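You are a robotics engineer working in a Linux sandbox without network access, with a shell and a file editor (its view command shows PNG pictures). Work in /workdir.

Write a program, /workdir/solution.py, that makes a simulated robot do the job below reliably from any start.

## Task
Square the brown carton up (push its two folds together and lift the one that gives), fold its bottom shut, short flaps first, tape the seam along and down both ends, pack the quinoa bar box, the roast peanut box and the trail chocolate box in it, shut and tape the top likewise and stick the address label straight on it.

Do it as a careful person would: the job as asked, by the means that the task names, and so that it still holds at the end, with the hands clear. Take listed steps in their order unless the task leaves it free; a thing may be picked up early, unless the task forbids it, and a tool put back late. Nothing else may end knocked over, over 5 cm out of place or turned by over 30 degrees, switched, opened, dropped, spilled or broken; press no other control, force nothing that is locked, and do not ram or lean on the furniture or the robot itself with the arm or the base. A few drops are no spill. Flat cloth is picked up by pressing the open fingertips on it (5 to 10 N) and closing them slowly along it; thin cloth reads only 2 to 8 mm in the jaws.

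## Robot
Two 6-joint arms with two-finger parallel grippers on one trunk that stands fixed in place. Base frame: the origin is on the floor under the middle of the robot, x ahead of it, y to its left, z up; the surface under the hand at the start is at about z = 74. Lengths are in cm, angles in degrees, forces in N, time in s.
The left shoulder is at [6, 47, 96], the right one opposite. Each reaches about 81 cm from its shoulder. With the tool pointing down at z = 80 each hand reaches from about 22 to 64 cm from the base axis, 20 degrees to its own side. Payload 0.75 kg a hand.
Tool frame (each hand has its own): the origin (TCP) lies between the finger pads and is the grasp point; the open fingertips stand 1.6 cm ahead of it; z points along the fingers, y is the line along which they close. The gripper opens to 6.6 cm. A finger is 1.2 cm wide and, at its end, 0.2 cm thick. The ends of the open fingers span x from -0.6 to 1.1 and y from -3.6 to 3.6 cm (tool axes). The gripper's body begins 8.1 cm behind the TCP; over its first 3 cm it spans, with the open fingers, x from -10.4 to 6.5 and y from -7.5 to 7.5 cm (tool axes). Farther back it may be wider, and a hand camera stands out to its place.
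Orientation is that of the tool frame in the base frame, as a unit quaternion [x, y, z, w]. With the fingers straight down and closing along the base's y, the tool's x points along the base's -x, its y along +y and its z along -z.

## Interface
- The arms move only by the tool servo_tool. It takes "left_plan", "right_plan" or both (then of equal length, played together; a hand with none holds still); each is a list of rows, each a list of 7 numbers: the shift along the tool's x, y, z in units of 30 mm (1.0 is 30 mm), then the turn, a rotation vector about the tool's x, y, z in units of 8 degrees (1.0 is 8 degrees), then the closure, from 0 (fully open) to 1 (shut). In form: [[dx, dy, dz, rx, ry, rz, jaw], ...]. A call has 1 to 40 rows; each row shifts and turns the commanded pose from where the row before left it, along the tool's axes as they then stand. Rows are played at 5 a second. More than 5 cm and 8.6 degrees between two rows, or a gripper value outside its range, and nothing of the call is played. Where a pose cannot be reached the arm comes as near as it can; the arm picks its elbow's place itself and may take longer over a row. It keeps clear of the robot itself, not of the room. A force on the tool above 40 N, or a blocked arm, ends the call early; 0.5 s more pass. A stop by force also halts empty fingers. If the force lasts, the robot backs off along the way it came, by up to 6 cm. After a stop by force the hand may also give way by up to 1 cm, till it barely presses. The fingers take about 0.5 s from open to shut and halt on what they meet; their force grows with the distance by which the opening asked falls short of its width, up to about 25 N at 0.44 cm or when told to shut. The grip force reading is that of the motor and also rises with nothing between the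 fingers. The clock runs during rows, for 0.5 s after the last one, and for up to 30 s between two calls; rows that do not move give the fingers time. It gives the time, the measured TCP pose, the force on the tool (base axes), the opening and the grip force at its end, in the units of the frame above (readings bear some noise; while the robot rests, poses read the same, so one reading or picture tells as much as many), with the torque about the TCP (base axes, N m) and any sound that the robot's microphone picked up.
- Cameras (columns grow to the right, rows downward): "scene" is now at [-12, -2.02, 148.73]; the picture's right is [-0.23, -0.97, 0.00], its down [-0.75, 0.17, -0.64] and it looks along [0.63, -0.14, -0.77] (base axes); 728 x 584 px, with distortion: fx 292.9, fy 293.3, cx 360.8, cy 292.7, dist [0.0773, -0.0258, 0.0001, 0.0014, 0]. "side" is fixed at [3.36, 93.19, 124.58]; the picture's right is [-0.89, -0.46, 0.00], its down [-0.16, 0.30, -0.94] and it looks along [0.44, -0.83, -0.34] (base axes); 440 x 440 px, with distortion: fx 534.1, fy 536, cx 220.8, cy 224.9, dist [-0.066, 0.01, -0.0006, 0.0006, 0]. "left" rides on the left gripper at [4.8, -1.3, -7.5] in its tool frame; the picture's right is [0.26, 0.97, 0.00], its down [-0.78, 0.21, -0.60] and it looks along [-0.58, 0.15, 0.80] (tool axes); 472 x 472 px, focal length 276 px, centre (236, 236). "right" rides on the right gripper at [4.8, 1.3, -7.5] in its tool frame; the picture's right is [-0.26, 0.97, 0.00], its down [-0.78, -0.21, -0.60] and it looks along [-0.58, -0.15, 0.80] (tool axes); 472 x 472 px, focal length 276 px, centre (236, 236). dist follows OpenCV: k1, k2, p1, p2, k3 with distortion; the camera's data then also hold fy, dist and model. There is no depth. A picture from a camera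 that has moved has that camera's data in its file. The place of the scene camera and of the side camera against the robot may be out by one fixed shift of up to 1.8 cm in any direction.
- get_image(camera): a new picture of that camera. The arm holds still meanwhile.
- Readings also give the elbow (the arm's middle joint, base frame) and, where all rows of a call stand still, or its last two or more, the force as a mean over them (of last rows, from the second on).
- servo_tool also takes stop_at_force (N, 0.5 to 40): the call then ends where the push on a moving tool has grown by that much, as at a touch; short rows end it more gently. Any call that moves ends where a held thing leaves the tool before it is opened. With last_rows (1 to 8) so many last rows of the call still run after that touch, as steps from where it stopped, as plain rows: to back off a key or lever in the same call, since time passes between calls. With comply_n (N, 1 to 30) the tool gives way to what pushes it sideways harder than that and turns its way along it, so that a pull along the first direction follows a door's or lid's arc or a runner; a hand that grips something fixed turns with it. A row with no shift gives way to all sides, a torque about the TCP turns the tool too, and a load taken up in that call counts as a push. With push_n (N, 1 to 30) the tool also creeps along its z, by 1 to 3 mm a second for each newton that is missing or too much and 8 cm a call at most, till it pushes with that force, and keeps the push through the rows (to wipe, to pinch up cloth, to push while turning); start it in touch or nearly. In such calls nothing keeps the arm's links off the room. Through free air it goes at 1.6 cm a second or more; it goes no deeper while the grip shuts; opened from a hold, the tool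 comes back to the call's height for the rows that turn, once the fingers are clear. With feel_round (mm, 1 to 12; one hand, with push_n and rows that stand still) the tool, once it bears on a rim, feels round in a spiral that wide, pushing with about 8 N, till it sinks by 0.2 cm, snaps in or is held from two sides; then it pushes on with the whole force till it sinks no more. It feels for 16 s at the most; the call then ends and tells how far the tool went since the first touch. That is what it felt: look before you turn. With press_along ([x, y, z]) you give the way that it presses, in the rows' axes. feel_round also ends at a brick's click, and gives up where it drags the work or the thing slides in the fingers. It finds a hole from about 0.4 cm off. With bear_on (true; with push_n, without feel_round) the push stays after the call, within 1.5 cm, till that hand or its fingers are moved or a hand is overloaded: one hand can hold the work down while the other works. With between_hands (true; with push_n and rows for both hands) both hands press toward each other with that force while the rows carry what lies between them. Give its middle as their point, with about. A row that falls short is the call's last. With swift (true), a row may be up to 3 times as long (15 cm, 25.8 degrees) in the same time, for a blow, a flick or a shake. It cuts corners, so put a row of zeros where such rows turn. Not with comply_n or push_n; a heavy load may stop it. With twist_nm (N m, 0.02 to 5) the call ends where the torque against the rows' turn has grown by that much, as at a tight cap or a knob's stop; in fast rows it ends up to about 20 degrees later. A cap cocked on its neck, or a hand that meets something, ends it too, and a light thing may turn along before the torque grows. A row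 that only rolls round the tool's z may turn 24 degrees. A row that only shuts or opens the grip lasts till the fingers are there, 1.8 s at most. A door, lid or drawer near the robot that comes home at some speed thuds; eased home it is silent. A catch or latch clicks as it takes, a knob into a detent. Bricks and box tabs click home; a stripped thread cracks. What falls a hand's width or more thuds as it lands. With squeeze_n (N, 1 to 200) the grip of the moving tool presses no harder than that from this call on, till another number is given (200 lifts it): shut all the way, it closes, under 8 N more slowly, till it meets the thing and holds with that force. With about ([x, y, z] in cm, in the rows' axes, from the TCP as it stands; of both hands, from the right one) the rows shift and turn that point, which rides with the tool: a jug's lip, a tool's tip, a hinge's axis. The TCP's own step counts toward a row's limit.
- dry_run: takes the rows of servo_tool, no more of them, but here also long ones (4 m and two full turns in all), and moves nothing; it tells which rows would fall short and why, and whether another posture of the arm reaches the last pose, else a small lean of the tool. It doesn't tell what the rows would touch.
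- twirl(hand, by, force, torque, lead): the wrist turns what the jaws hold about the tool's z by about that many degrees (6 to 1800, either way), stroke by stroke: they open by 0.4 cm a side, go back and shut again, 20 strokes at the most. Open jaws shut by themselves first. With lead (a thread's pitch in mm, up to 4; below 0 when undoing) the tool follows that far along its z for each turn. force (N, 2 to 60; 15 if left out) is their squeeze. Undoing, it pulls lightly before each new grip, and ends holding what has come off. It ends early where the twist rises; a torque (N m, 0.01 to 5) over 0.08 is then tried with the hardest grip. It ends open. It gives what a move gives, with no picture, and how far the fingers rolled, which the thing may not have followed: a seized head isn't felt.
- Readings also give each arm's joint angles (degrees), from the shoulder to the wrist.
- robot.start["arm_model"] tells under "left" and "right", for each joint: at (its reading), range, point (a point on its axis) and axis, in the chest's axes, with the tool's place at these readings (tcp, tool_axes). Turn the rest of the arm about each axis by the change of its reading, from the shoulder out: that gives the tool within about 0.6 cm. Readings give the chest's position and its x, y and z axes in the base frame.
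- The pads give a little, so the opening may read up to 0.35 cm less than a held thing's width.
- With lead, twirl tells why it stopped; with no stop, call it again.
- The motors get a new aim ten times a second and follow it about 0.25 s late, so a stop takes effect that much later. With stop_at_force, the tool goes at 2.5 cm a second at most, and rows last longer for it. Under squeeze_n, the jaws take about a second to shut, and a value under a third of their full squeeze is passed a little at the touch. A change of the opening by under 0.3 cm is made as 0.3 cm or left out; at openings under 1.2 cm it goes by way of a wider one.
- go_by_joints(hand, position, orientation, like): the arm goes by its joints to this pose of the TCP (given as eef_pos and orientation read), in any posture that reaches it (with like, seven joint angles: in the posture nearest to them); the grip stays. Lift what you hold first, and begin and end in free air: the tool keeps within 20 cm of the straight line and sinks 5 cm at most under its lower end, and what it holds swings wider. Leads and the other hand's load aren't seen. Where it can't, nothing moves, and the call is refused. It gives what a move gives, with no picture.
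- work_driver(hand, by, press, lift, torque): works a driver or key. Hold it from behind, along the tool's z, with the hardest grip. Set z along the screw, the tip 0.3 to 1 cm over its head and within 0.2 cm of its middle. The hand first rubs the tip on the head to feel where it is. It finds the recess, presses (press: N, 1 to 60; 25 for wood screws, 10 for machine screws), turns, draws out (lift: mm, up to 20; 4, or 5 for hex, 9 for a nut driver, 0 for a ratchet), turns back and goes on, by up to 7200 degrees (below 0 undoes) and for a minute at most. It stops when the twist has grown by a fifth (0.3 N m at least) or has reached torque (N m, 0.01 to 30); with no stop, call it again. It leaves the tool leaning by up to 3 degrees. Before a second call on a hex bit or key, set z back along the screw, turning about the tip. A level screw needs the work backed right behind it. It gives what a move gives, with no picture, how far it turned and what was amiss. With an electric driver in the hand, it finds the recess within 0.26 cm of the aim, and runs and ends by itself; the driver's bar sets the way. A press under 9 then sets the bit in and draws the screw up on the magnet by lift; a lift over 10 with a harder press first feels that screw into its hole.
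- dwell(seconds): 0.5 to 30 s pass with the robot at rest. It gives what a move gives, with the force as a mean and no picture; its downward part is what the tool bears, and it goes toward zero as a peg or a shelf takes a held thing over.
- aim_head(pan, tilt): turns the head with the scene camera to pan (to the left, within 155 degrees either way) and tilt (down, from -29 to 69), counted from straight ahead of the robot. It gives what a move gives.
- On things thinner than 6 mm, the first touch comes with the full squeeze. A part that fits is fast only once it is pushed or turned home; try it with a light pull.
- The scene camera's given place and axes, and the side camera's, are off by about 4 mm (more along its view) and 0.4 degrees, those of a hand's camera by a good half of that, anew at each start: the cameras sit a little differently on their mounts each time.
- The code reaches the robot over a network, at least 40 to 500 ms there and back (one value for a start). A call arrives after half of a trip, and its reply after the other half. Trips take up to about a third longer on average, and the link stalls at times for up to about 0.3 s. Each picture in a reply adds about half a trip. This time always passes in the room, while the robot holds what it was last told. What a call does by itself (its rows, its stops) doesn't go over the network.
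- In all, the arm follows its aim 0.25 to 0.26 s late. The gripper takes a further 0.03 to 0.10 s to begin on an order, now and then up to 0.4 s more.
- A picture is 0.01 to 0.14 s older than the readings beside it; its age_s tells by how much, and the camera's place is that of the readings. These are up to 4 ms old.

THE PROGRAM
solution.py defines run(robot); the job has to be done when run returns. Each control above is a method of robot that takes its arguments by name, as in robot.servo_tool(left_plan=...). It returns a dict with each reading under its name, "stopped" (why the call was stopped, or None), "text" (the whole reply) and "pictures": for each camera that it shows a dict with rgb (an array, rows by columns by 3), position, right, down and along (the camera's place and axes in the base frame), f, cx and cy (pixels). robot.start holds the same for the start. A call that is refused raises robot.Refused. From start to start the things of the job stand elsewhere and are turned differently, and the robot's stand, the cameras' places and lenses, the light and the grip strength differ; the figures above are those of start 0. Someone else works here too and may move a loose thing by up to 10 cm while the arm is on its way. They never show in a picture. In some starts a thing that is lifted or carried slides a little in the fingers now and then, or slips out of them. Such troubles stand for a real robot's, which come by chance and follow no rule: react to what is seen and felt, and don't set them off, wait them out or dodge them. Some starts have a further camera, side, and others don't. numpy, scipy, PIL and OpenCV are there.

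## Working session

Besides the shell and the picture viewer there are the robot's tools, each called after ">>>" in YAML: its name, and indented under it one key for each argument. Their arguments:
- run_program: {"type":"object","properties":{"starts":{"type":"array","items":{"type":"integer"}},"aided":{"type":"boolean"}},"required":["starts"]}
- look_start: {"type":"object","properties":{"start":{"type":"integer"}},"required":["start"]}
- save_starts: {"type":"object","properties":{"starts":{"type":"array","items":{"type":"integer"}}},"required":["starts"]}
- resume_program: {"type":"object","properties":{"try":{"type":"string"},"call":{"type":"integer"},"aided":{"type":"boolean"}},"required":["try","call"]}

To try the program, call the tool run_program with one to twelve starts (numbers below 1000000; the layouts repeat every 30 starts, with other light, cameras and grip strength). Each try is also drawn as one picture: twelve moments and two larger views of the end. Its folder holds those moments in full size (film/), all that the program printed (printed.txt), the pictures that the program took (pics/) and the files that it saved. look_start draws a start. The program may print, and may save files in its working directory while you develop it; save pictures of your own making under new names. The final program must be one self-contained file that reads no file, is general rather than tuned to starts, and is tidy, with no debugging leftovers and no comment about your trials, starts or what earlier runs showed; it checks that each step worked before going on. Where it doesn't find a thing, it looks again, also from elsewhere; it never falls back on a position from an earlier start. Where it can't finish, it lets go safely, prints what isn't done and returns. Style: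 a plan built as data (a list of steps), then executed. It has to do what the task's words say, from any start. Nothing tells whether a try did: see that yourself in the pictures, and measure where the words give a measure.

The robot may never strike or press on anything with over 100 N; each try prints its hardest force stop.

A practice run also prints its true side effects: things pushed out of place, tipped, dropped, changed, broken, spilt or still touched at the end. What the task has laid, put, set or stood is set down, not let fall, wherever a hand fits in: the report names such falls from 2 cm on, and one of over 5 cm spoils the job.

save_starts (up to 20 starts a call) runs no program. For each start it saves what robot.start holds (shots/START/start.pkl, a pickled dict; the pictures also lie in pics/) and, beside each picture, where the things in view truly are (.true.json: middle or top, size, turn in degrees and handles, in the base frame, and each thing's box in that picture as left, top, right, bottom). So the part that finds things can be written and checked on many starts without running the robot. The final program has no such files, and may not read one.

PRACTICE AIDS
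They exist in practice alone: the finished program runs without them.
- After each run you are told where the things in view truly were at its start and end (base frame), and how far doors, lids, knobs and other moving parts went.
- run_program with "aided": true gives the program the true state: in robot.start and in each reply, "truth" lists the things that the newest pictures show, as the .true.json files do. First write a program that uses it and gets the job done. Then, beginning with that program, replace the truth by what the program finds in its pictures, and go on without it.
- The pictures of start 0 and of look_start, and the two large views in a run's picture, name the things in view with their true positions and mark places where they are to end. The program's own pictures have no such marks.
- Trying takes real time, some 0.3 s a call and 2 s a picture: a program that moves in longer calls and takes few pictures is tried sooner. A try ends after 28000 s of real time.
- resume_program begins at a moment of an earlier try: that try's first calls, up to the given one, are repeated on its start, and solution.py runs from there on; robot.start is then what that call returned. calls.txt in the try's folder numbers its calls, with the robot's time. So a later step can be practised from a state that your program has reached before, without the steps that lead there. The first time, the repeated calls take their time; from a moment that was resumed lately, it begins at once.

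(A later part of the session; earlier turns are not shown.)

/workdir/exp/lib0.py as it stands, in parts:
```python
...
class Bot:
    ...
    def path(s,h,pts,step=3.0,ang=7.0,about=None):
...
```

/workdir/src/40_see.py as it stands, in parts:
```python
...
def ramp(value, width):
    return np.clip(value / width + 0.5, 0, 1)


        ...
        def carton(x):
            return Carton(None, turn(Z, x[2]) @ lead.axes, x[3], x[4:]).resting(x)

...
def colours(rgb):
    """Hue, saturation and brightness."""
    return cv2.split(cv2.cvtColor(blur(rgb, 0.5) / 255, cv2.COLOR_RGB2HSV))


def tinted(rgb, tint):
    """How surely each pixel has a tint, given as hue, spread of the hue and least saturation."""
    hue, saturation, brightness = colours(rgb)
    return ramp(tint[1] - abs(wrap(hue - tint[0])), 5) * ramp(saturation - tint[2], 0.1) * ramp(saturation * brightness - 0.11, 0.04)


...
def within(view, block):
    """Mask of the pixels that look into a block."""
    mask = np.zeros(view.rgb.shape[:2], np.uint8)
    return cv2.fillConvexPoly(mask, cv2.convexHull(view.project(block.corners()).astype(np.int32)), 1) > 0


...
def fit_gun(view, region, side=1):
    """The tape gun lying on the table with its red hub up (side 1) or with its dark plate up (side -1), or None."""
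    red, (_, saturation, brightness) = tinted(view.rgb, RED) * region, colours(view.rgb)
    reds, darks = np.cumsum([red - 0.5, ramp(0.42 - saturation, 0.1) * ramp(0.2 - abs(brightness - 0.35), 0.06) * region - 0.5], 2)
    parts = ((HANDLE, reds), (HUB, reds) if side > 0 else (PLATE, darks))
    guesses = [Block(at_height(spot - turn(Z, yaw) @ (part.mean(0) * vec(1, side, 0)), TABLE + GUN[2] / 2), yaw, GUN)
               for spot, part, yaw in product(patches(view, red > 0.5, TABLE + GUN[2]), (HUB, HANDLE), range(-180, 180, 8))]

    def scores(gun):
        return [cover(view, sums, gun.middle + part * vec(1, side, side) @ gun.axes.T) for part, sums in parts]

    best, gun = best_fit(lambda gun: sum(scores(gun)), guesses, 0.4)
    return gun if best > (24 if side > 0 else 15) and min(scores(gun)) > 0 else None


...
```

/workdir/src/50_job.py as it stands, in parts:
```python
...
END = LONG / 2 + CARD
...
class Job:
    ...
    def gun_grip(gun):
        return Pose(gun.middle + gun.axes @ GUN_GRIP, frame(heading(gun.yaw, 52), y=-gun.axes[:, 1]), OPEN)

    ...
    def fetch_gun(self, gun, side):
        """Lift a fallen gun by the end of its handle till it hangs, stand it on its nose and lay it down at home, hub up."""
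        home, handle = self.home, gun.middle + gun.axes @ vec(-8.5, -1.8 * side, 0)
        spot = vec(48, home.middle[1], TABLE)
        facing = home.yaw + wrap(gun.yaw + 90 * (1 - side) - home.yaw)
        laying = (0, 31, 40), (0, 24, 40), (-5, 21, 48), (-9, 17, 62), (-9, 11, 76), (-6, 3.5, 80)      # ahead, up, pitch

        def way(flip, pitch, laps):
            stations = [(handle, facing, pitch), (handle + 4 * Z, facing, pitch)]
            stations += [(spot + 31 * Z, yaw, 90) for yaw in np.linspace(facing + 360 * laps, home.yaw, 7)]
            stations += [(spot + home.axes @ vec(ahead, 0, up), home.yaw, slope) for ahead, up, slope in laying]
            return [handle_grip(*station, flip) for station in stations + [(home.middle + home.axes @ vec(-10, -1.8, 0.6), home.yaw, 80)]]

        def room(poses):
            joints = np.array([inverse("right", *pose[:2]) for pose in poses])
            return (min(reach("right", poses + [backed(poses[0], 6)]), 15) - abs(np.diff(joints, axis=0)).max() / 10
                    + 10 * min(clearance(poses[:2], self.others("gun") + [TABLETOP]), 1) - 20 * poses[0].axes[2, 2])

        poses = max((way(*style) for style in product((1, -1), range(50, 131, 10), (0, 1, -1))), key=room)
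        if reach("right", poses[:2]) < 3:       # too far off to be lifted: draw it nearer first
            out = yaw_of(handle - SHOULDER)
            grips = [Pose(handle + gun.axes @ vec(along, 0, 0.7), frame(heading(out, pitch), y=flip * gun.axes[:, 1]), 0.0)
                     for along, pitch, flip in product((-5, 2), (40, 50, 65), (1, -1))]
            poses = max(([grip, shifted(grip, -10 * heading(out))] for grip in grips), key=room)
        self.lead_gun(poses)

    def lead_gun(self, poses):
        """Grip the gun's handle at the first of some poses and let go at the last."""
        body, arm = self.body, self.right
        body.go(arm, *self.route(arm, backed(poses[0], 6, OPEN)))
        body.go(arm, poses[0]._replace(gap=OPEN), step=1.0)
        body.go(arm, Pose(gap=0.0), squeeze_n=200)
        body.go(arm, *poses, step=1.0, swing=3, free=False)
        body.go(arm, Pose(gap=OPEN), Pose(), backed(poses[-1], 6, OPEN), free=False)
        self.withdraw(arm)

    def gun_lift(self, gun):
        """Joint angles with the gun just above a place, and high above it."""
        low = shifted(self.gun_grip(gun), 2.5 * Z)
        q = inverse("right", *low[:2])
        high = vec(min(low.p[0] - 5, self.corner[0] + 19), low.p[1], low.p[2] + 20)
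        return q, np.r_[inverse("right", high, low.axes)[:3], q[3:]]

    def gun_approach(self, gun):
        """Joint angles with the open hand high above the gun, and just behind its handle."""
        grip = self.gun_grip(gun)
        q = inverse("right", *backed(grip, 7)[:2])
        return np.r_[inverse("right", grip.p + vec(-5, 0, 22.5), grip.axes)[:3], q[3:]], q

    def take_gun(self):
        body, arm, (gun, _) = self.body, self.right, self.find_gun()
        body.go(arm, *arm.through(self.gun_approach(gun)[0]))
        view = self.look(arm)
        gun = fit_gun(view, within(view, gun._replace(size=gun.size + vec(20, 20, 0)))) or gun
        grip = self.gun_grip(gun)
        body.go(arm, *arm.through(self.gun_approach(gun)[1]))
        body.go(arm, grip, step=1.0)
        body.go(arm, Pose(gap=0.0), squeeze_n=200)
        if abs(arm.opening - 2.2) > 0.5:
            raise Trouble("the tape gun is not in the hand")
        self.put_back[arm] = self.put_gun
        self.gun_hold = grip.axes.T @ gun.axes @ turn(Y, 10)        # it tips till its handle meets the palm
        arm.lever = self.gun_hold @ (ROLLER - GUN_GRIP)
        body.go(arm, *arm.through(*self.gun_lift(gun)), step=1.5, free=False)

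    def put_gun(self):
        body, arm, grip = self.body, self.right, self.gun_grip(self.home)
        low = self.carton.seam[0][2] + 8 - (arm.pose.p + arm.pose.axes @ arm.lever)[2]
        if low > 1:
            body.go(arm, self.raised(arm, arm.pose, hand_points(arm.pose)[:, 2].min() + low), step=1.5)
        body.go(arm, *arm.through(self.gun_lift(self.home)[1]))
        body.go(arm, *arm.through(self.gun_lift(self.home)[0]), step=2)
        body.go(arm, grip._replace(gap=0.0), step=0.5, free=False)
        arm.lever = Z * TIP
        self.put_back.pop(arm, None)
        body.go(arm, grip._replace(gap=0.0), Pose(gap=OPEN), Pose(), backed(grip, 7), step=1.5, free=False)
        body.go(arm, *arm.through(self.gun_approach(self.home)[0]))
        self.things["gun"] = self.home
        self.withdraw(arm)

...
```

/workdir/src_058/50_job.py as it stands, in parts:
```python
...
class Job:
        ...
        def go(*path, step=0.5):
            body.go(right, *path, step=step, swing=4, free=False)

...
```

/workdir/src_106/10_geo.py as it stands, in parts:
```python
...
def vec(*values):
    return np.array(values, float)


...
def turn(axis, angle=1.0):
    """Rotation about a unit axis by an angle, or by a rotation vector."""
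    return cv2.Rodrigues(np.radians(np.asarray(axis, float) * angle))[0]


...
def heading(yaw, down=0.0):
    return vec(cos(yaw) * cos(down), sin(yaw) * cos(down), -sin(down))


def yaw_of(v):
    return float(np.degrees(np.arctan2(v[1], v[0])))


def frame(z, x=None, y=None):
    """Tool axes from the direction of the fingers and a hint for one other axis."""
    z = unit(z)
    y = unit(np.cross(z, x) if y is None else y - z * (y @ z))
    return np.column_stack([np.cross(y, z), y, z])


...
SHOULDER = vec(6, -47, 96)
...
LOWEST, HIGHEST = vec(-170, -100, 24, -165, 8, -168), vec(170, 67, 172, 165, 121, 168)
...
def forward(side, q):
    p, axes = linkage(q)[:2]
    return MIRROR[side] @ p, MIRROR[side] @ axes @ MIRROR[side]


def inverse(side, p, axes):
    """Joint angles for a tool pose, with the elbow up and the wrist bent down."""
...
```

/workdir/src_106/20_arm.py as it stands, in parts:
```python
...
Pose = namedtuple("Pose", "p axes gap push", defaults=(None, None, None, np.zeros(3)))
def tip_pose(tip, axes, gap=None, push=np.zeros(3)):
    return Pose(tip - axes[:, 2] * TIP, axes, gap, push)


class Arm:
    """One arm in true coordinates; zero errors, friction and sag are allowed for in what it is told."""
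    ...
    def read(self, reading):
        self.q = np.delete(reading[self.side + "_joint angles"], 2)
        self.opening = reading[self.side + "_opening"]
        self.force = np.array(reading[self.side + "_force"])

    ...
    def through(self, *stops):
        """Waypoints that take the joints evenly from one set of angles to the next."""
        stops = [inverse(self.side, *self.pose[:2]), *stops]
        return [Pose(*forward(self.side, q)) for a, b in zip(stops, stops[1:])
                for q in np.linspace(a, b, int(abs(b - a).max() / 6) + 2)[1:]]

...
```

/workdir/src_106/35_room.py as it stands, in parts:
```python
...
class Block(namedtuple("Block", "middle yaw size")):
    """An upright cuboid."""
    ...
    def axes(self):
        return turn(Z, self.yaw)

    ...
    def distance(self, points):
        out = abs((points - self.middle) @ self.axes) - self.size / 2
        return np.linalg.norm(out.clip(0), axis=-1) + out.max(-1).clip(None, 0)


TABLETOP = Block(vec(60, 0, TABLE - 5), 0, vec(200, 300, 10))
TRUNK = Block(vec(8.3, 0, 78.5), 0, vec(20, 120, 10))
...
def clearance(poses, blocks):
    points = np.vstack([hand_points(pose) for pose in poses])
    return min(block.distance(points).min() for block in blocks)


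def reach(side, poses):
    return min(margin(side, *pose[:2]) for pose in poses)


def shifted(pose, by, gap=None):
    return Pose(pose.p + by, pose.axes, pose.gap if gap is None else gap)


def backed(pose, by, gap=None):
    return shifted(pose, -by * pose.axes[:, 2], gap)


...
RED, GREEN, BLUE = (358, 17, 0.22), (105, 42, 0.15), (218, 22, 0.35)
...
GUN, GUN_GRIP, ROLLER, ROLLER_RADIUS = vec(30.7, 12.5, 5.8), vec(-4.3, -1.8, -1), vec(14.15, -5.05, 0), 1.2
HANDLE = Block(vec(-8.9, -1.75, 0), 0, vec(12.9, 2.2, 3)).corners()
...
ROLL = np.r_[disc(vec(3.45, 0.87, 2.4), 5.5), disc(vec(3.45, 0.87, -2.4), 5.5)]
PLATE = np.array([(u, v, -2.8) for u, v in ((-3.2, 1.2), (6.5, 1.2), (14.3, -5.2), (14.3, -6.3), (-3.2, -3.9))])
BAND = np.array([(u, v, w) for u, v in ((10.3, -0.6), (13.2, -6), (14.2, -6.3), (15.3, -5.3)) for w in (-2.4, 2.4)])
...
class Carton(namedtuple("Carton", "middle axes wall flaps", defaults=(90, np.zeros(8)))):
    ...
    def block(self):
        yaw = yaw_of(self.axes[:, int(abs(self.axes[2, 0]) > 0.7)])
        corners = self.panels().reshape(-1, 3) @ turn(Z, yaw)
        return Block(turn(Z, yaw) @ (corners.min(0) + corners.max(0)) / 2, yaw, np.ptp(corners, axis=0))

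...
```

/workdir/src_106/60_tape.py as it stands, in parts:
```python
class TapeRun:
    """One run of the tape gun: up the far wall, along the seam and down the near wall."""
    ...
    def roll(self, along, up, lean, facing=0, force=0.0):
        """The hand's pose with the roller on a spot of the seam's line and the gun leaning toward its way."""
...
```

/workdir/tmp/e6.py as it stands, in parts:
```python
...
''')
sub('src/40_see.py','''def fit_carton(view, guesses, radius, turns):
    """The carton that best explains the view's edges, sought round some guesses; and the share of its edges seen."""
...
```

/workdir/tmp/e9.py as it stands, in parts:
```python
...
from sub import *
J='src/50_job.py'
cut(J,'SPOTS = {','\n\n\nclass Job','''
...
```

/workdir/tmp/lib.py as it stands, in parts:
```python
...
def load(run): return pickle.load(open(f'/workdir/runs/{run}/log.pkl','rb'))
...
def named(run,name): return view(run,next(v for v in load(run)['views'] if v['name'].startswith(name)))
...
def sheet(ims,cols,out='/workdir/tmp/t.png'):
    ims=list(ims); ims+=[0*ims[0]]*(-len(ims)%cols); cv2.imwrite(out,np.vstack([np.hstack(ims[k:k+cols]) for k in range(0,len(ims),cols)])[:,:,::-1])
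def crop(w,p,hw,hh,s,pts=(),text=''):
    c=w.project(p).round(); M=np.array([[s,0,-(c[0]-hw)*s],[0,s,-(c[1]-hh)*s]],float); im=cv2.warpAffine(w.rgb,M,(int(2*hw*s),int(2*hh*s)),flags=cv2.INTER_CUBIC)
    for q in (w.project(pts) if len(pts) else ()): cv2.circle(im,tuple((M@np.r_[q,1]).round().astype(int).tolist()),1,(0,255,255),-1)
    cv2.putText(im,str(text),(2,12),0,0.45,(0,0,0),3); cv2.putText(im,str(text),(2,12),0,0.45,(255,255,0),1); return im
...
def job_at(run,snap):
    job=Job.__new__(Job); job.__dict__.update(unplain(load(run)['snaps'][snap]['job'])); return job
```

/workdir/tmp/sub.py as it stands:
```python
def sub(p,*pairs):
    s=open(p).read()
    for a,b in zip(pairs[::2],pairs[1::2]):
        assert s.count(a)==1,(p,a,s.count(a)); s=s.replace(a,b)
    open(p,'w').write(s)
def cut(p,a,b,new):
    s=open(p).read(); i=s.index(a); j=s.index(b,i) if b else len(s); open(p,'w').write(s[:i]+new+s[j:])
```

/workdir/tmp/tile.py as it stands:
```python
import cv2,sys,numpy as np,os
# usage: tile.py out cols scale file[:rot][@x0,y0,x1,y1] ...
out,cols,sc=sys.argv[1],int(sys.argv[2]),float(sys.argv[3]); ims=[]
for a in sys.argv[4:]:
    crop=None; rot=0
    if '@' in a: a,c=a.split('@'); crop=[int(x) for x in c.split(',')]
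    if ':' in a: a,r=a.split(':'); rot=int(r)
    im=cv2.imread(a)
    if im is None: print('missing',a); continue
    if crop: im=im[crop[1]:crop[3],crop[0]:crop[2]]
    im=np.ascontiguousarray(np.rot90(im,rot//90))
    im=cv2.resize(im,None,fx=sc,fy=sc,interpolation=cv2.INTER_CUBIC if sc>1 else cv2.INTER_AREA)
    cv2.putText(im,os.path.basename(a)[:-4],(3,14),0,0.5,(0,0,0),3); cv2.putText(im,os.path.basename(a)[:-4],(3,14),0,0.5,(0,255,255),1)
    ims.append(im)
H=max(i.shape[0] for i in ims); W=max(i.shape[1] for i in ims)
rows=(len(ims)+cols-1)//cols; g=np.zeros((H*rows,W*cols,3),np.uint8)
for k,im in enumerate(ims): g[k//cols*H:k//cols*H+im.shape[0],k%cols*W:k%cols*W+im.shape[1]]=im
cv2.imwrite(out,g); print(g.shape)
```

>>> resume_program:
  try: "106_start63"
  call: 289
  aided: true

```text
start 63: the program ran to its end; ended at 952 s after 83 calls; force stops 0; side effects: none; picture: runs/110_start63/film.png
truly, at the start (base frame, cm): brown carton middle [51.4, -16.3, 74.2], turned -88.0 degrees; quinoa bar box middle [41.2, 2.2, 75.9], turned -38.0 degrees; brown carton inside top [46.9, -16.4, 81.8], turned -88.0 degrees; roast peanut box middle [41.7, 12.8, 76.0], turned -13.0 degrees; trail chocolate box middle [53.0, 5.4, 75.5], turned -83.0 degrees; address label middle [62.7, 4.5, 81.5], turned -84.0 degrees; brown carton front bottom flap middle [42.5, -16.5, 74.2], turned to 0.0 degrees (shut 90.0, open 0.0); brown carton back bottom flap middle [43.0, -31.5, 75.1], turned to 0.0 degrees (shut 90.0, open 0.0); brown carton left bottom flap middle [42.8, -13.0, 74.8], turned to 0.0 degrees (shut 90.0, open 0.0); brown carton right bottom flap middle [43.5, -35.0, 74.4], turned to -0.0 degrees (shut 90.0, open 0.0); brown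 carton back wall middle [51.9, -31.2, 75.1], turned to 178.0 degrees (shut 90.0, open 0.0); brown carton left wall middle [51.3, -12.8, 74.8], turned to 2.0 degrees (shut 90.0, open 0.0); brown carton front top flap middle [60.3, -16.0, 74.2], turned to 0.0 degrees (shut 90.0, open 0.0); brown carton left top flap middle [59.8, -12.5, 74.8], turned to 0.0 degrees (shut 90.0, open 0.0); brown carton back top flap middle [60.7, -31.0, 75.1], turned to 0.0 degrees (shut 90.0, open 0.0); label feeder middle [65.3, 4.8, 77.7], turned -84.0 degrees
truly, at the end (base frame, cm): brown carton middle [46.3, -5.1, 86.6], turned 140.0 degrees; quinoa bar box middle [46.9, 30.5, 75.9], turned -89.0 degrees; brown carton inside top [41.3, -11.0, 91.1], turned 140.0 degrees; roast peanut box middle [37.1, 31.4, 76.0], turned -89.0 degrees; trail chocolate box middle [55.9, 29.9, 75.5], turned -90.0 degrees; address label middle [62.7, 4.5, 81.5], turned -84.0 degrees
truly, parts that move: brown carton front bottom flap turns from 90 (shut) to 0 (open) degrees: 0 at the start, -21.8 to 90.4 on the way, 53.3 at the end; brown carton back bottom flap turns from 90 (shut) to 0 (open) degrees: 0 at the start, -20.8 to 90.4 on the way, 53.3 at the end; brown carton left bottom flap turns from 90 (shut) to 0 (open) degrees: 0 at the start, 0 to 151.6 on the way, 91.8 at the end; brown carton right bottom flap turns from 90 (shut) to 0 (open) degrees: -0 at the start, -0 to 151 on the way, 91.3 at the end; brown carton back wall turns from 90 (shut) to 0 (open) degrees: 178 at the start, 45 to 178 on the way, 92.6 at the end; brown carton left wall turns from 90 (shut) to 0 (open) degrees: 2 at the start, 2 to 135 on the way, 87.4 at the end; brown carton front top flap turns from 90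 (shut) to 0 (open) degrees: 0 at the start, -1 to 3 on the way, 0.1 at the end; brown carton left top flap turns from 90 (shut) to 0 (open) degrees: 0 at the start, 0 to 0 on the way, 0 at the end
#321 13 check_tape TROUBLE the move was stopped: stopped in row 13 (right hand): the held thing left the tool; the commanded pose is now the measured one
#336 13 check_tape TROUBLE the tape gun was not found
#351 13 check_tape TROUBLE the tape gun was not found
#366 13 check_tape TROUBLE the tape gun was not found
GAVE UP tape the bottom the tape gun was not found
end at call 372 13 check_tape
```

```bash
cd /workdir && R=runs/110_start63; ls $R | head -20 | tr '\n' ' '; head -12 $R/notes.txt | cut -c1-420; python3 tmp/tile.py tmp/a.png 3 1 $(ls $R/*s*.png | grep -v film | head -9 | sed 's/$/@250,100,700,440/')
```

```text
290s.png 291s.png 298s.png 309s.png 310s.png 313s.png 314s.png 316r.png 322strouble.png 328s.png 329s.png 330s.png 332l.png 335r.png 337strouble.png 343s.png 344s.png 345s.png 347l.png 350r.png #289 -- 13 tape the bottom
#290 carton [ 41.8 -11.5  86.5] yaw 139 wall 87 q 0.66 [55. 51. 87. 94.] T [46.8, -5.5, 86.6] 140.0 90
#310 carton [ 41.8 -11.5  86.5] yaw 139 wall 87 q 0.65 [55. 51. 89. 94.] T [46.8, -5.5, 86.6] 140.0 90
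#313 carton [ 41.7 -11.6  86.5] yaw 139 wall 87 q 0.49 [90. 90. 90. 90.] T [46.7, -5.6, 86.6] 140.0 90 rb=91 bb=90 fb=90 rw=87 lb=92 lw=87
#321 TROUBLE the move was stopped: stopped in row 13 (right hand): the held thing left the tool; the commanded pose is now the measured one [('tape', 'run.far_half()'), ('far_half', 'self.body.go(self.arm, *self.arm.through(inverse("right", *s'), ('go', 'self.move({arm: path}, **options)')] L lag[0. 0. 0.] F[-3.  4.  5.] R lag[0. 0. 0.] F[-1. -0.  1.]
#328 carton [ 41.4 -11.1  86.5] yaw 139 wall 87 q 0.68 [55. 52. 87. 94.] T [46.3, -5.1, 86.6] 140.0 90
#336 TROUBLE the tape gun was not found [('carry_out', 'action(job, *arguments)'), ('lay_gun_ready', '(gun, side), home = self.find_gun(), self.home'), ('find_gun', 'self.things["gun"], side = self.seek("tape gun", fit)')] L lag[ 0.1  0.1 -0.1] F[ 2. -1.  1.] R lag[-0.1  0.1  0.1] F[-2.  1. -1.]
#343 carton [ 41.4 -11.1  86.5] yaw 139 wall 87 q 0.68 [ 56.  51. -30.  94.] T [46.3, -5.1, 86.6] 140.0 90
#351 TROUBLE the tape gun was not found [('carry_out', 'action(job, *arguments)'), ('lay_gun_ready', '(gun, side), home = self.find_gun(), self.home'), ('find_gun', 'self.things["gun"], side = self.seek("tape gun", fit)')] L lag[-0.1  0.1 -0.4] F[ 4. -1.  1.] R lag[-0.   0.2 -0. ] F[-3.  2. -1.]
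#358 carton [ 41.4 -11.1  86.5] yaw 139 wall 87 q 0.68 [ 56.  51. -30.  94.] T [46.3, -5.1, 86.6] 140.0 90
#366 TROUBLE the tape gun was not found [('carry_out', 'action(job, *arguments)'), ('lay_gun_ready', '(gun, side), home = self.find_gun(), self.home'), ('find_gun', 'self.things["gun"], side = self.seek("tape gun", fit)')] L lag[ 0.1  0.1 -0.2] F[ 2. -1.  1.] R lag[-0.2 -0.1  0.5] F[-2.  1. -1.]
(1020, 1350, 3)
```

View /workdir/tmp/a.png

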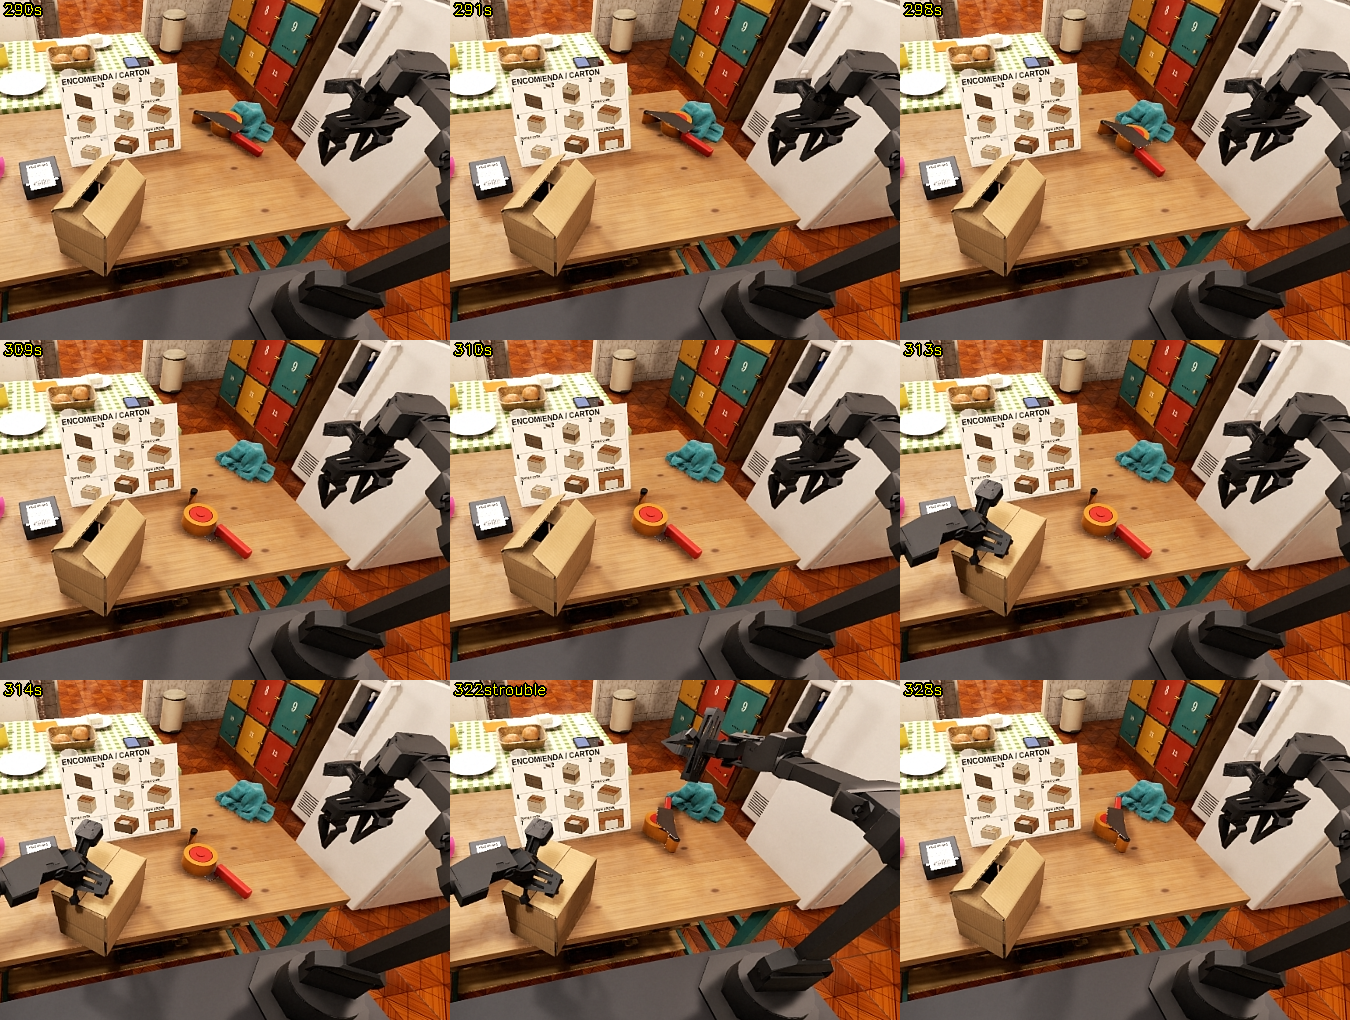

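```bash
cd /workdir && cat > tmp/x.py <<'E'
exec(open('/workdir/tmp/lib.py').read())
for d in sorted(glob.glob('runs/09[4-9]*')+glob.glob('runs/1[01]*')):
    run=d[5:]
    if not os.path.exists(d+'/log.pkl'): continue
    L=load(run); E=L['log']; f=[e['r']['right_finger_force'] for e in E if abs(e['r']['right_opening']-2.1)<0.4 and e['goal']['right'][2]==0]
    o=[]
    for i,e in enumerate(E):
        st=e['r'].get('stopped') or ''
        if 'left the tool' in st:
            side='right' if 'right hand' in st else 'left'; j=i-1
            while j>0 and E[j-1]['goal'][side][2]==0: j-=1
            o.append('%s#%d t+%.0f at%s'%(side[0],e['n'],e['r']['time_s']-E[j]['r']['time_s'],np.round(e['r'][side+'_eef_pos']).astype(int)))
    if f or o: print(run,'grip %.0f'%np.median(f) if f else '',*o)
job=job_at('106_start63','13'); job.right=arm=Arm.__new__(Arm); arm.side='right'; job.body=None; gun=job.home; grip=job.gun_grip(gun)
job.gun_hold = grip.axes.T @ gun.axes @ turn(Y, 10); arm.lever = job.gun_hold @ (ROLLER - GUN_GRIP)
r=TapeRun(job); q=[*job.gun_lift(gun),inverse('right',*r.roll(-END-2.5,3,-5,-90)[:2])]; print(np.array(q))
for a,b in zip(q,q[1:]):
  for t in np.linspace(0,1,7)[:-1]:
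    p,ax=forward('right',a+(b-a)*t); print(p,p+ax@arm.lever)
E
python3 tmp/x.py
```

```text
096_start18 grip 24
097_start32 grip 31
097_start34 grip 27
097_start38 grip 23
097_start39 grip 33
097_start40 grip 26
097_start41 grip 30
097_start47 grip 33 l#339 t+3 at[42 22 81]
097_start49 grip 32
097_start51 grip 33
097_start52 grip 33
097_start53 grip 29
097_start54 grip 33
106_start60 grip 26
106_start61 grip 23 r#594 t+2 at[ 57 -73  83] r#612 t+3 at[ 57 -74  86]
106_start63 grip 33 r#234 t+2 at[ 49 -53  83] r#253 t+5 at[ 51 -56 100]
106_start65 grip 30
106_start66 grip 32
106_start67 grip 26
106_start78 grip 33
106_start79 grip 23
106_start85 grip 29
106_start86 grip 27 l#74 t+3 at[49  9 89] l#368 t+2 at[56 31 80]
110_start63 grip 33 r#321 t+9 at[ 58 -44 114]
[[-16.5  23.8 130.1 111.7  19.9  41.8]
 [-19.7 -13.6 128.1 111.7  19.9  41.8]
 [ 14.8  20.9  57.9  27.5  68.7 -34.9]]
[ 47.4 -52.7  78.4] [ 66.  -51.3  76.2]
[ 49.2 -53.6  83.2] [ 67.9 -52.4  82.9]
[ 50.4 -54.4  88.1] [ 69.  -53.4  89.9]
[ 51.1 -55.1  93.2] [ 69.4 -54.1  97. ]
[ 51.2 -55.6  98.4] [ 69.  -54.6 104.1]
[ 50.7 -55.8 103.5] [ 67.8 -54.8 111.1]
[ 49.7 -55.9 108.7] [ 65.9 -54.7 118. ]
[ 54.2 -49.4 112.6] [ 67.2 -38.7 120.9]
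[ 56.7 -42.5 114.9] [ 63.8 -25.5 118.8]
[ 57.8 -36.1 115.6] [ 58.6 -17.6 113. ]
[ 58.  -30.9 115.2] [ 54.3 -15.2 105.6]
[ 57.9 -27.1 114.1] [ 52.5 -17.3  99. ]
```

```bash
cd /workdir && cat > tmp/gp.py <<'E'
exec(open('/workdir/tmp/lib.py').read())
PTS=np.r_[ROLL,HANDLE,PLATE,BAND]
def lift(job,gun):
    hang=frame(heading(30, 48), x=SG*Z)
    return [inverse("right", *shifted(job.gun_grip(gun), 2.5 * Z)[:2])] + [inverse("right", vec(job.corner[0] + 21, y, z), hang) for y,z in ((-48,99), (-40,113))]
seen=set()
for d in sorted(glob.glob('runs/09[4-9]*')+glob.glob('runs/106*')):
    run=d[5:]; s=int(run.split('start')[1])%30
    if not os.path.exists(d+'/log.pkl') or s in seen or '13' not in load(run)['snaps']: continue
    seen.add(s)
    job=job_at(run,'13'); job.right=arm=Arm.__new__(Arm); arm.side='right'; job.body=None; gun=job.home; grip=job.gun_grip(gun)
    job.gun_hold = grip.axes.T @ gun.axes @ turn(Y, 10); arm.lever = job.gun_hold @ (ROLLER - GUN_GRIP)
    r=TapeRun(job); SG=np.sign(r.roll(-END-2.5,3,-5,-90).axes[2,0])
    Q=lift(job,gun) if len(sys.argv)>1 else job.gun_lift(gun); box=job.carton._replace(flaps=np.where(job.carton.upper,53,0)).block()
    def seg(a,b):
        P=[Pose(*forward('right',q),2.2) for q in np.linspace(a,b,13)]; G=np.array([p.p+(PTS-GUN_GRIP)@(p.axes@job.gun_hold).T for p in P])
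        return G,P
    G,P=seg(Q[0],Q[1]); o='%2d SG%d low %s hand %.1f xmax %s q5 %.0f'%(s,SG,(G[:,:,2].min(1)-74)[::2].round(),clearance(P,[TABLETOP,TRUNK]),(G[:,:,0].max(1)-job.corner[0])[:7:2].round(),min(q[4] for q in Q))
    o+=' box %.0f'%box.distance(G).min()
    for a in [Q[1]]+[inverse('right',*r.roll(*x)[:2]) for x in ((-END-2.5,3,-15,-90),(0,8,10))]:
        G,P=seg(a,Q[2]); o+=' %.1f/%.1f'%(box.distance(G).min(),box.distance(G[0]).min())
    print(o,'reach %.0f'%min(min((q-LOWEST).min(),(HIGHEST-q).min()) for q in Q))
print(np.array(Q))
E
python3 tmp/gp.py 1
```

```text
 2 SG-1 low [-1.  3.  4.  4.  6.  5.  5.] hand 2.9 xmax [46. 45. 41. 35.] q5 17 box 13 11.9/18.9 2.1/2.1 0.3/3.6 reach 9
 4 SG-1 low [-1.  3.  4.  5.  6.  5.  5.] hand 2.9 xmax [45. 44. 40. 34.] q5 16 box 13 12.3/19.4 2.1/2.1 0.3/3.6 reach 8
 8 SG-1 low [-1.  3.  4.  5.  6.  5.  5.] hand 2.9 xmax [41. 41. 39. 33.] q5 15 box 12 11.5/18.6 2.0/2.0 0.3/3.6 reach 7
 9 SG-1 low [-1.  3.  4.  4.  6.  5.  5.] hand 2.9 xmax [38. 39. 37. 32.] q5 22 box 11 10.2/17.0 2.1/2.1 0.0/3.6 reach 14
10 SG-1 low [-1.  3.  4.  4.  6.  5.  5.] hand 2.9 xmax [45. 44. 41. 35.] q5 16 box 13 11.7/18.8 2.4/2.4 0.4/3.6 reach 8
11 SG-1 low [-1.  3.  4.  5.  6.  5.  5.] hand 2.9 xmax [39. 40. 37. 32.] q5 17 box 11 11.1/18.4 2.1/2.1 0.4/3.6 reach 9
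17 SG-1 low [-1.  2.  3.  4.  5.  5.  5.] hand 2.9 xmax [40. 39. 36. 31.] q5 33 box 13 9.6/16.5 2.0/2.0 -0.1/3.6 reach 25
19 SG-1 low [-1.  3.  4.  5.  6.  5.  5.] hand 2.9 xmax [44. 45. 41. 36.] q5 27 box 15 10.6/17.5 2.3/2.3 0.2/3.6 reach 19
21 SG-1 low [-1.  3.  4.  4.  6.  5.  5.] hand 2.9 xmax [40. 39. 36. 31.] q5 19 box 11 11.7/18.7 2.1/2.1 0.3/3.6 reach 11
22 SG-1 low [-1.  3.  4.  4.  6.  5.  5.] hand 2.9 xmax [39. 39. 36. 31.] q5 19 box 11 11.9/18.9 2.2/2.2 0.3/3.6 reach 11
23 SG-1 low [-1.  3.  4.  4.  6.  5.  5.] hand 2.9 xmax [41. 40. 37. 31.] q5 19 box 11 11.7/18.7 2.1/2.1 0.3/3.6 reach 11
24 SG-1 low [-1.  3.  4.  4.  6.  5.  5.] hand 2.9 xmax [40. 40. 36. 31.] q5 19 box 12 12.9/19.9 2.2/2.2 0.2/3.6 reach 11
 0 SG-1 low [-1.  3.  4.  5.  7.  5.  5.] hand 2.9 xmax [40. 43. 41. 36.] q5 15 box 14 10.0/16.9 2.3/2.3 0.0/3.6 reach 7
 1 SG-1 low [-1.  2.  3.  4.  5.  5.  5.] hand 2.9 xmax [43. 42. 38. 33.] q5 36 box 16 11.3/18.4 2.1/2.1 0.3/3.6 reach 25
 3 SG-1 low [-1.  3.  4.  4.  6.  5.  5.] hand 2.9 xmax [35. 35. 33. 28.] q5 20 box 8 11.8/18.8 2.1/2.1 0.3/3.6 reach 12
 5 SG-1 low [-1.  3.  4.  5.  6.  5.  5.] hand 2.9 xmax [43. 45. 42. 36.] q5 17 box 13 9.8/16.8 2.1/2.1 -0.0/3.6 reach 9
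 6 SG-1 low [-1.  3.  3.  4.  6.  5.  5.] hand 2.9 xmax [41. 41. 38. 32.] q5 30 box 14 10.4/17.3 2.1/2.1 0.2/3.6 reach 22
 7 SG-1 low [-1.  3.  4.  5.  6.  5.  5.] hand 2.9 xmax [40. 40. 36. 31.] q5 16 box 9 11.4/18.6 2.1/2.1 0.4/3.6 reach 8
18 SG-1 low [-1.  2.  3.  4.  5.  4.  5.] hand 2.9 xmax [38. 36. 33. 28.] q5 31 box 11 11.1/17.9 2.2/2.2 0.1/3.6 reach 23
25 SG-1 low [-1.  3.  4.  4.  6.  5.  5.] hand 2.9 xmax [40. 40. 36. 31.] q5 18 box 12 12.7/19.8 2.1/2.1 0.3/3.6 reach 10
26 SG-1 low [-1.  3.  4.  4.  6.  5.  5.] hand 2.9 xmax [40. 39. 36. 31.] q5 19 box 11 11.9/19.0 2.2/2.2 0.4/3.6 reach 11
[[-21.2  29.6 116.8  90.1  18.9  63.9]
 [-12.1   5.9 106.5  41.9  42.1 -67.5]
 [  0.5   0.1  86.4  23.   57.6 -35.6]]
```

```bash
cd /workdir && cat > tmp/e.py <<'E'
exec(open('tmp/sub.py').read())
cut('src/50_job.py','    def gun_lift(self','    def gun_approach','''    def gun_lift(self, gun):
        """Joint angles with the gun just above a place, nose down low over the table, and raised to clear the carton."""
        nose_down = frame(heading(30, 48), x=-Z)
        return [inverse("right", *shifted(self.gun_grip(gun), 4.5 * Z)[:2]),
                *[inverse("right", vec(self.corner[0] + 21, y, z), nose_down) for y, z in ((-48, 99), (-40, 115))]]

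''')
sub('src/50_job.py','''        body.go(arm, *arm.through(self.gun_lift(self.home)[1]))
        body.go(arm, *arm.through(self.gun_lift(self.home)[0]), step=2)
''','''        body.go(arm, *arm.through(*self.gun_lift(self.home)[::-1]), step=2)
''','*self.gun_lift(gun)), step=1.5, free=False)','*self.gun_lift(gun)), step=2, free=False)')
E
python3 tmp/e.py; cat > tmp/x.py <<'E'
exec(open('/workdir/tmp/lib.py').read())
_bf=best_fit
def best_fit(*a,**k):
    r=_bf(*a,**k); print(r); B.append(r[1]); return r
B=[]
run='110_start63'; job=job_at(run,'13'); w=named(run,'329s')
for side in (1,-1): print(fit_gun(w, within(w, Block(job.corner + vec(32, -70, 2), 0, vec(64, 96, 4))), side))
g=B[1]; h,s,v=colours(w.rgb); ims=[crop(w,g.middle,40,40,5,np.vstack([g.middle+p*vec(1,-1,-1)@g.axes.T for p in (HANDLE,PLATE)]))]
for m in (tinted(w.rgb,RED), ramp(0.42 - s, 0.1) * ramp(0.2 - abs(v - 0.35), 0.06)):
    w.rgb=(np.dstack([m]*3)*255).astype(np.uint8); ims.append(crop(w,g.middle,40,40,5))
sheet(ims,3)
E
python3 tmp/x.py
```

```text
(np.float64(-6.517957064711572), Block(middle=array([ 80.4, -67.3,  76.9]), yaw=np.float64(144.2), size=array([30.7, 12.5,  5.8])))
None
(np.float64(-18.941400287038775), Block(middle=array([ 83.6, -71. ,  76.9]), yaw=np.float64(-50.4), size=array([30.7, 12.5,  5.8])))
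None
```

View /workdir/tmp/t.png

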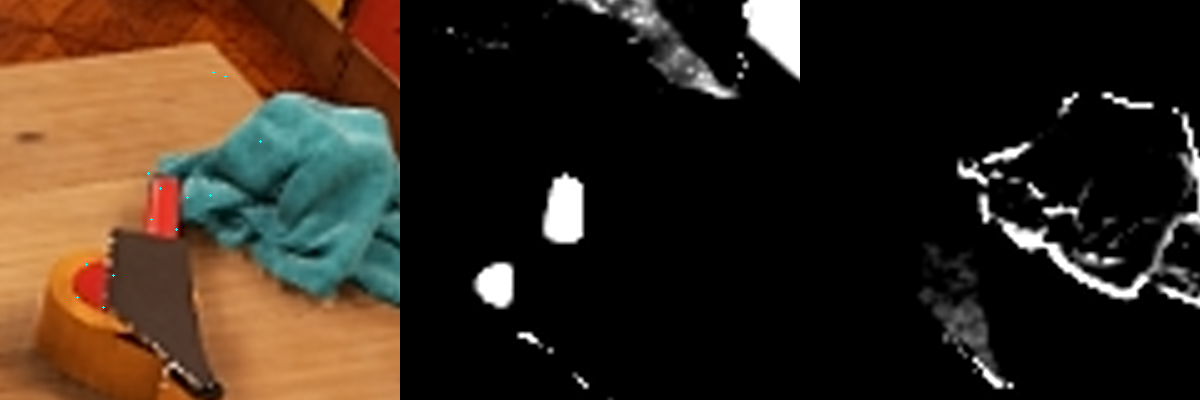

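```bash
cd /workdir && cat > tmp/e.py <<'E'
exec(open('tmp/sub.py').read())
sub('src/40_see.py','''    reds, darks = np.cumsum([red - 0.5, ramp(0.42 - saturation, 0.1) * ramp(0.2 - abs(brightness - 0.35), 0.06) * region - 0.5], 2)
''','''    dark = ramp(0.18 - saturation * brightness, 0.06) * ramp(0.22 - abs(brightness - 0.36), 0.06) * region
    reds, darks = np.cumsum([red - 0.5, dark - 0.5], 2)
''')
cut('src/50_job.py','        if reach("right", poses[:2]) < 3: ','    def lead_gun','''        self.lead_gun(poses if reach("right", poses[:2]) > 3 else max(self.gun_pulls(gun, side), key=room))

    @staticmethod
    def gun_pulls(gun, side):
        """Ways to draw a far gun nearer: by its handle, or with the fingertips pressed on its roll."""
        out, roll = yaw_of(gun.middle - SHOULDER), gun.middle + gun.axes @ vec(4, 0, 1.2)
        for pitch in (40, 50, 65):
            grips = [Pose(gun.middle + gun.axes @ vec(along, -1.8 * side, 0.7), frame(heading(out, pitch), y=flip * gun.axes[:, 1]), 0.0)
                     for along, flip in product((-13.5, -6.5), (1, -1))]
            for grip in grips + [tip_pose(roll, frame(heading(out, pitch), x=-Z), 0.0)]:
                yield [grip, shifted(grip, -12 * heading(out))]

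''')
E
python3 tmp/e.py; python3 tmp/x.py; cat > tmp/x2.py <<'E'
exec(open('/workdir/tmp/lib.py').read())
job=job_at('106_start63','end')
def lead(poses): 
    J=np.array([inverse('right',*p[:2]) for p in poses]); job.out='%3.0f/%2.0f/%3.0f%s'%(reach('right',poses+[backed(poses[0],6)]),np.degrees(np.arcsin(-poses[0].axes[2,2])),(poses[0].p-g.middle)@g.axes[:,0],'L' if len(poses)>2 else 'p')
job.lead_gun=lead
for x,y in ((77.6,-70.7),(70,-60),(70,-50),(78,-45),(60,-80),(58,-58)):
  for side in (-1,):
    o=[]
    for yaw in (-90,-45,-15,17,45,90,150,180):
        g=Block(vec(x,y,76.9),yaw,GUN); job.fetch_gun(g,side); o.append(job.out)
    print(x,y,side,*o)
E
python3 tmp/x2.py; python3 tmp/mk.py one 110_start63 end 13
```

```text
(np.float64(-6.517957064711572), Block(middle=array([ 80.4, -67.3,  76.9]), yaw=np.float64(144.2), size=array([30.7, 12.5,  5.8])))
None
(np.float64(13.834637294702041), Block(middle=array([ 74.8, -60.2,  76.9]), yaw=np.float64(148.6), size=array([30.7, 12.5,  5.8])))
None
77.6 -70.7 -1 -13/65/  4p   9/65/-13p   6/60/ -9L  12/65/-14p   2/50/-13p -13/65/-14p  -1/50/  5p  -1/50/  5p
70 -60 -1   9/65/  4p  14/70/ -8L   6/90/ -8L   9/80/ -8L   9/70/ -9L  13/65/  4p  11/65/  5p  10/65/  5p
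70 -50 -1  14/65/  4p  14/60/ -8L   6/90/ -8L   9/90/ -8L  16/70/ -9L  14/65/  4p   9/65/  5p   9/65/  5p
78 -45 -1   0/50/  4p   8/65/-13p   6/60/ -9L   8/70/ -8L   4/50/ -8L   1/50/  4p   0/65/  5p   3/65/  5p
60 -80 -1  11/65/  4p  15/70/ -8L   6/90/ -8L   9/90/ -8L  14/65/  4p  11/65/  4p   8/65/  5p   9/65/  5p
58 -58 -1  16/90/ -8L  16/90/ -8L   6/90/ -8L   9/90/ -8L  16/90/ -9L  16/90/ -8L  14/70/ -9L  16/60/ -8L
resume 110_start63 call 372
```

```bash
cd /workdir && sed -i 's/(24 if side > 0 else 15)/(24 if side > 0 else 9)/' src/40_see.py && python3 tmp/mk.py one 110_start63 end 13
```

```text
resume 110_start63 call 372
```

>>> resume_program:
  try: "110_start63"
  call: 372
  aided: true

```text
start 63: the program ran to its end; ended at 1188 s after 65 calls; force stops 0; side effects: parcel back is still touched; picture: runs/111_start63/film.png
truly, at the start (base frame, cm): brown carton middle [51.4, -16.3, 74.2], turned -88.0 degrees; quinoa bar box middle [41.2, 2.2, 75.9], turned -38.0 degrees; brown carton inside top [46.9, -16.4, 81.8], turned -88.0 degrees; roast peanut box middle [41.7, 12.8, 76.0], turned -13.0 degrees; trail chocolate box middle [53.0, 5.4, 75.5], turned -83.0 degrees; address label middle [62.7, 4.5, 81.5], turned -84.0 degrees; brown carton front bottom flap middle [42.5, -16.5, 74.2], turned to 0.0 degrees (shut 90.0, open 0.0); brown carton back bottom flap middle [43.0, -31.5, 75.1], turned to 0.0 degrees (shut 90.0, open 0.0); brown carton left bottom flap middle [42.8, -13.0, 74.8], turned to 0.0 degrees (shut 90.0, open 0.0); brown carton right bottom flap middle [43.5, -35.0, 74.4], turned to -0.0 degrees (shut 90.0, open 0.0); brown carton back wall middle [51.9, -31.2, 75.1], turned to 178.0 degrees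 (shut 90.0, open 0.0); brown carton left wall middle [51.3, -12.8, 74.8], turned to 2.0 degrees (shut 90.0, open 0.0); brown carton front top flap middle [60.3, -16.0, 74.2], turned to 0.0 degrees (shut 90.0, open 0.0); brown carton left top flap middle [59.8, -12.5, 74.8], turned to 0.0 degrees (shut 90.0, open 0.0); brown carton back top flap middle [60.7, -31.0, 75.1], turned to 0.0 degrees (shut 90.0, open 0.0); label feeder middle [65.3, 4.8, 77.7], turned -84.0 degrees
truly, at the end (base frame, cm): brown carton middle [36.2, -5.4, 87.9], turned 129.0 degrees; quinoa bar box middle [46.9, 30.5, 75.9], turned -89.0 degrees; brown carton inside top [29.4, -10.3, 90.8], turned 129.0 degrees; roast peanut box middle [37.1, 31.4, 76.0], turned -89.0 degrees; trail chocolate box middle [55.9, 29.9, 75.5], turned -90.0 degrees; address label middle [62.7, 4.5, 81.5], turned -84.0 degrees
truly, parts that move: brown carton front bottom flap turns from 90 (shut) to 0 (open) degrees: 0 at the start, 0 to 90.4 on the way, 53.3 at the end; brown carton back bottom flap turns from 90 (shut) to 0 (open) degrees: 0 at the start, 0 to 90.3 on the way, 53.1 at the end; brown carton left bottom flap turns from 90 (shut) to 0 (open) degrees: 0 at the start, 0 to 91.8 on the way, 91.7 at the end; brown carton right bottom flap turns from 90 (shut) to 0 (open) degrees: -0 at the start, -0 to 91.3 on the way, 91.2 at the end; brown carton back wall turns from 90 (shut) to 0 (open) degrees: 178 at the start, 92.1 to 178 on the way, 92.1 at the end; brown carton left wall turns from 90 (shut) to 0 (open) degrees: 2 at the start, 2 to 87.9 on the way, 87.9 at the end; brown carton front top flap turns from 90 (shut) to 0 (open) degrees: 0 at the start, -0.9 to 1.7 on the way, -0.5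 at the end; brown carton left top flap turns from 90 (shut) to 0 (open) degrees: 0 at the start, 0 to 0 on the way, 0 at the end
#389 13 check_tape TROUBLE the carton was not found
#403 13 check_tape TROUBLE the carton was not found
#417 13 check_tape TROUBLE the carton was not found
#431 13 check_tape TROUBLE the carton was not found
GAVE UP tape the bottom the carton was not found
end at call 437 13 check_tape
```

```bash
cd /workdir && R=runs/111_start63; ls $R | head -8 | tr '\n' ' '; head -8 $R/notes.txt | cut -c1-220; python3 tmp/tile.py tmp/a.png 3 1.3 $(ls $R/*s*.png | grep -v film | head -3 | sed 's/$/@200,160,540,440/'); cat > tmp/x.py <<'E'
exec(open('/workdir/tmp/lib.py').read())
for e in load('111_start63')['log'][:9]: print(e['n'],e['r']['time_s'],e['r']['right_eef_pos'],e['r']['right_opening'],e['r']['right_force'],e['r'].get('stopped'),e['r'].get('heard'))
E
python3 tmp/x.py
```

```text
373s.png 382s.png 383s.png 385l.png 388r.png 390strouble.png 396s.png 397s.png #372 -- 13 tape the bottom
#373 carton [38.  -1.5 86.5] yaw 119 wall 88 q 0.69 [75. 48. -2. 92.] T [44.4, 2.2, 86.6] 119.0 90 rw=87 rb=91
#382 carton [ 33.  -10.7  86.5] yaw 132 wall 82 q 0.32 [ 84.  51. -39. -30.] T [36.2, -5.4, 87.9] 129.0 100
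#382 carton [ 33.  -10.7  86.5] yaw 132 wall 82 q 0.32 [ 84.  51. -39. -30.] T [36.2, -5.4, 87.9] 129.0 100
#383 carton [ 32.9 -10.7  86.5] yaw 132 wall 82 q 0.32 [ 84.  50. -40.  70.] T [36.2, -5.4, 87.9] 129.0 100
#383 carton [ 33.  -10.7  86.5] yaw 132 wall 82 q 0.32 [ 84.  51. -40.  69.] T [36.2, -5.4, 87.9] 129.0 100
#385 carton [34.   3.2 86.5] yaw 111 wall 93 q 0.32 [ 62.  66. -72.  88.] T [36.2, -5.4, 87.9] 129.0 100 rb=91 fb=53 rw=88 bb=53
#385 carton [58.5  0.7 86.5] yaw 72 wall 88 q 0.28 [53. 38. 74. 88.] T [36.2, -5.4, 87.9] 129.0 100 rb=91 fb=53 rw=88 bb=53
(364, 1326, 3)
374 957.9 [65.93, -49.43, 121.92] 3.0 [0.5, 0.4, 1.7] None None
375 966.5 [46.9, -11.41, 101.53] 3.0 [-2.6, -4.0, -1.1] None None
376 969.7 [41.3, 0.5, 95.61] 2.96 [-1.3, -6.5, 6.1] None None
377 971.8 [41.08, 0.72, 95.42] 0.0 [-1.3, -4.5, 5.3] None None
378 975.2 [42.95, -7.54, 94.68] 0.0 [-0.3, 2.2, 8.3] None None
379 976.2 [42.94, -7.52, 94.63] 2.96 [-1.7, 2.5, 9.2] None None
380 977.3 [40.52, -10.92, 96.67] 2.96 [2.1, 3.3, -0.3] None None
381 984.5 [30.15, -62.03, 104.29] 6.61 [-1.0, 2.4, -1.6] None None
384 1002.7 [30.15, -62.03, 104.29] 6.61 [-1.5, 1.1, -1.7] None None
```

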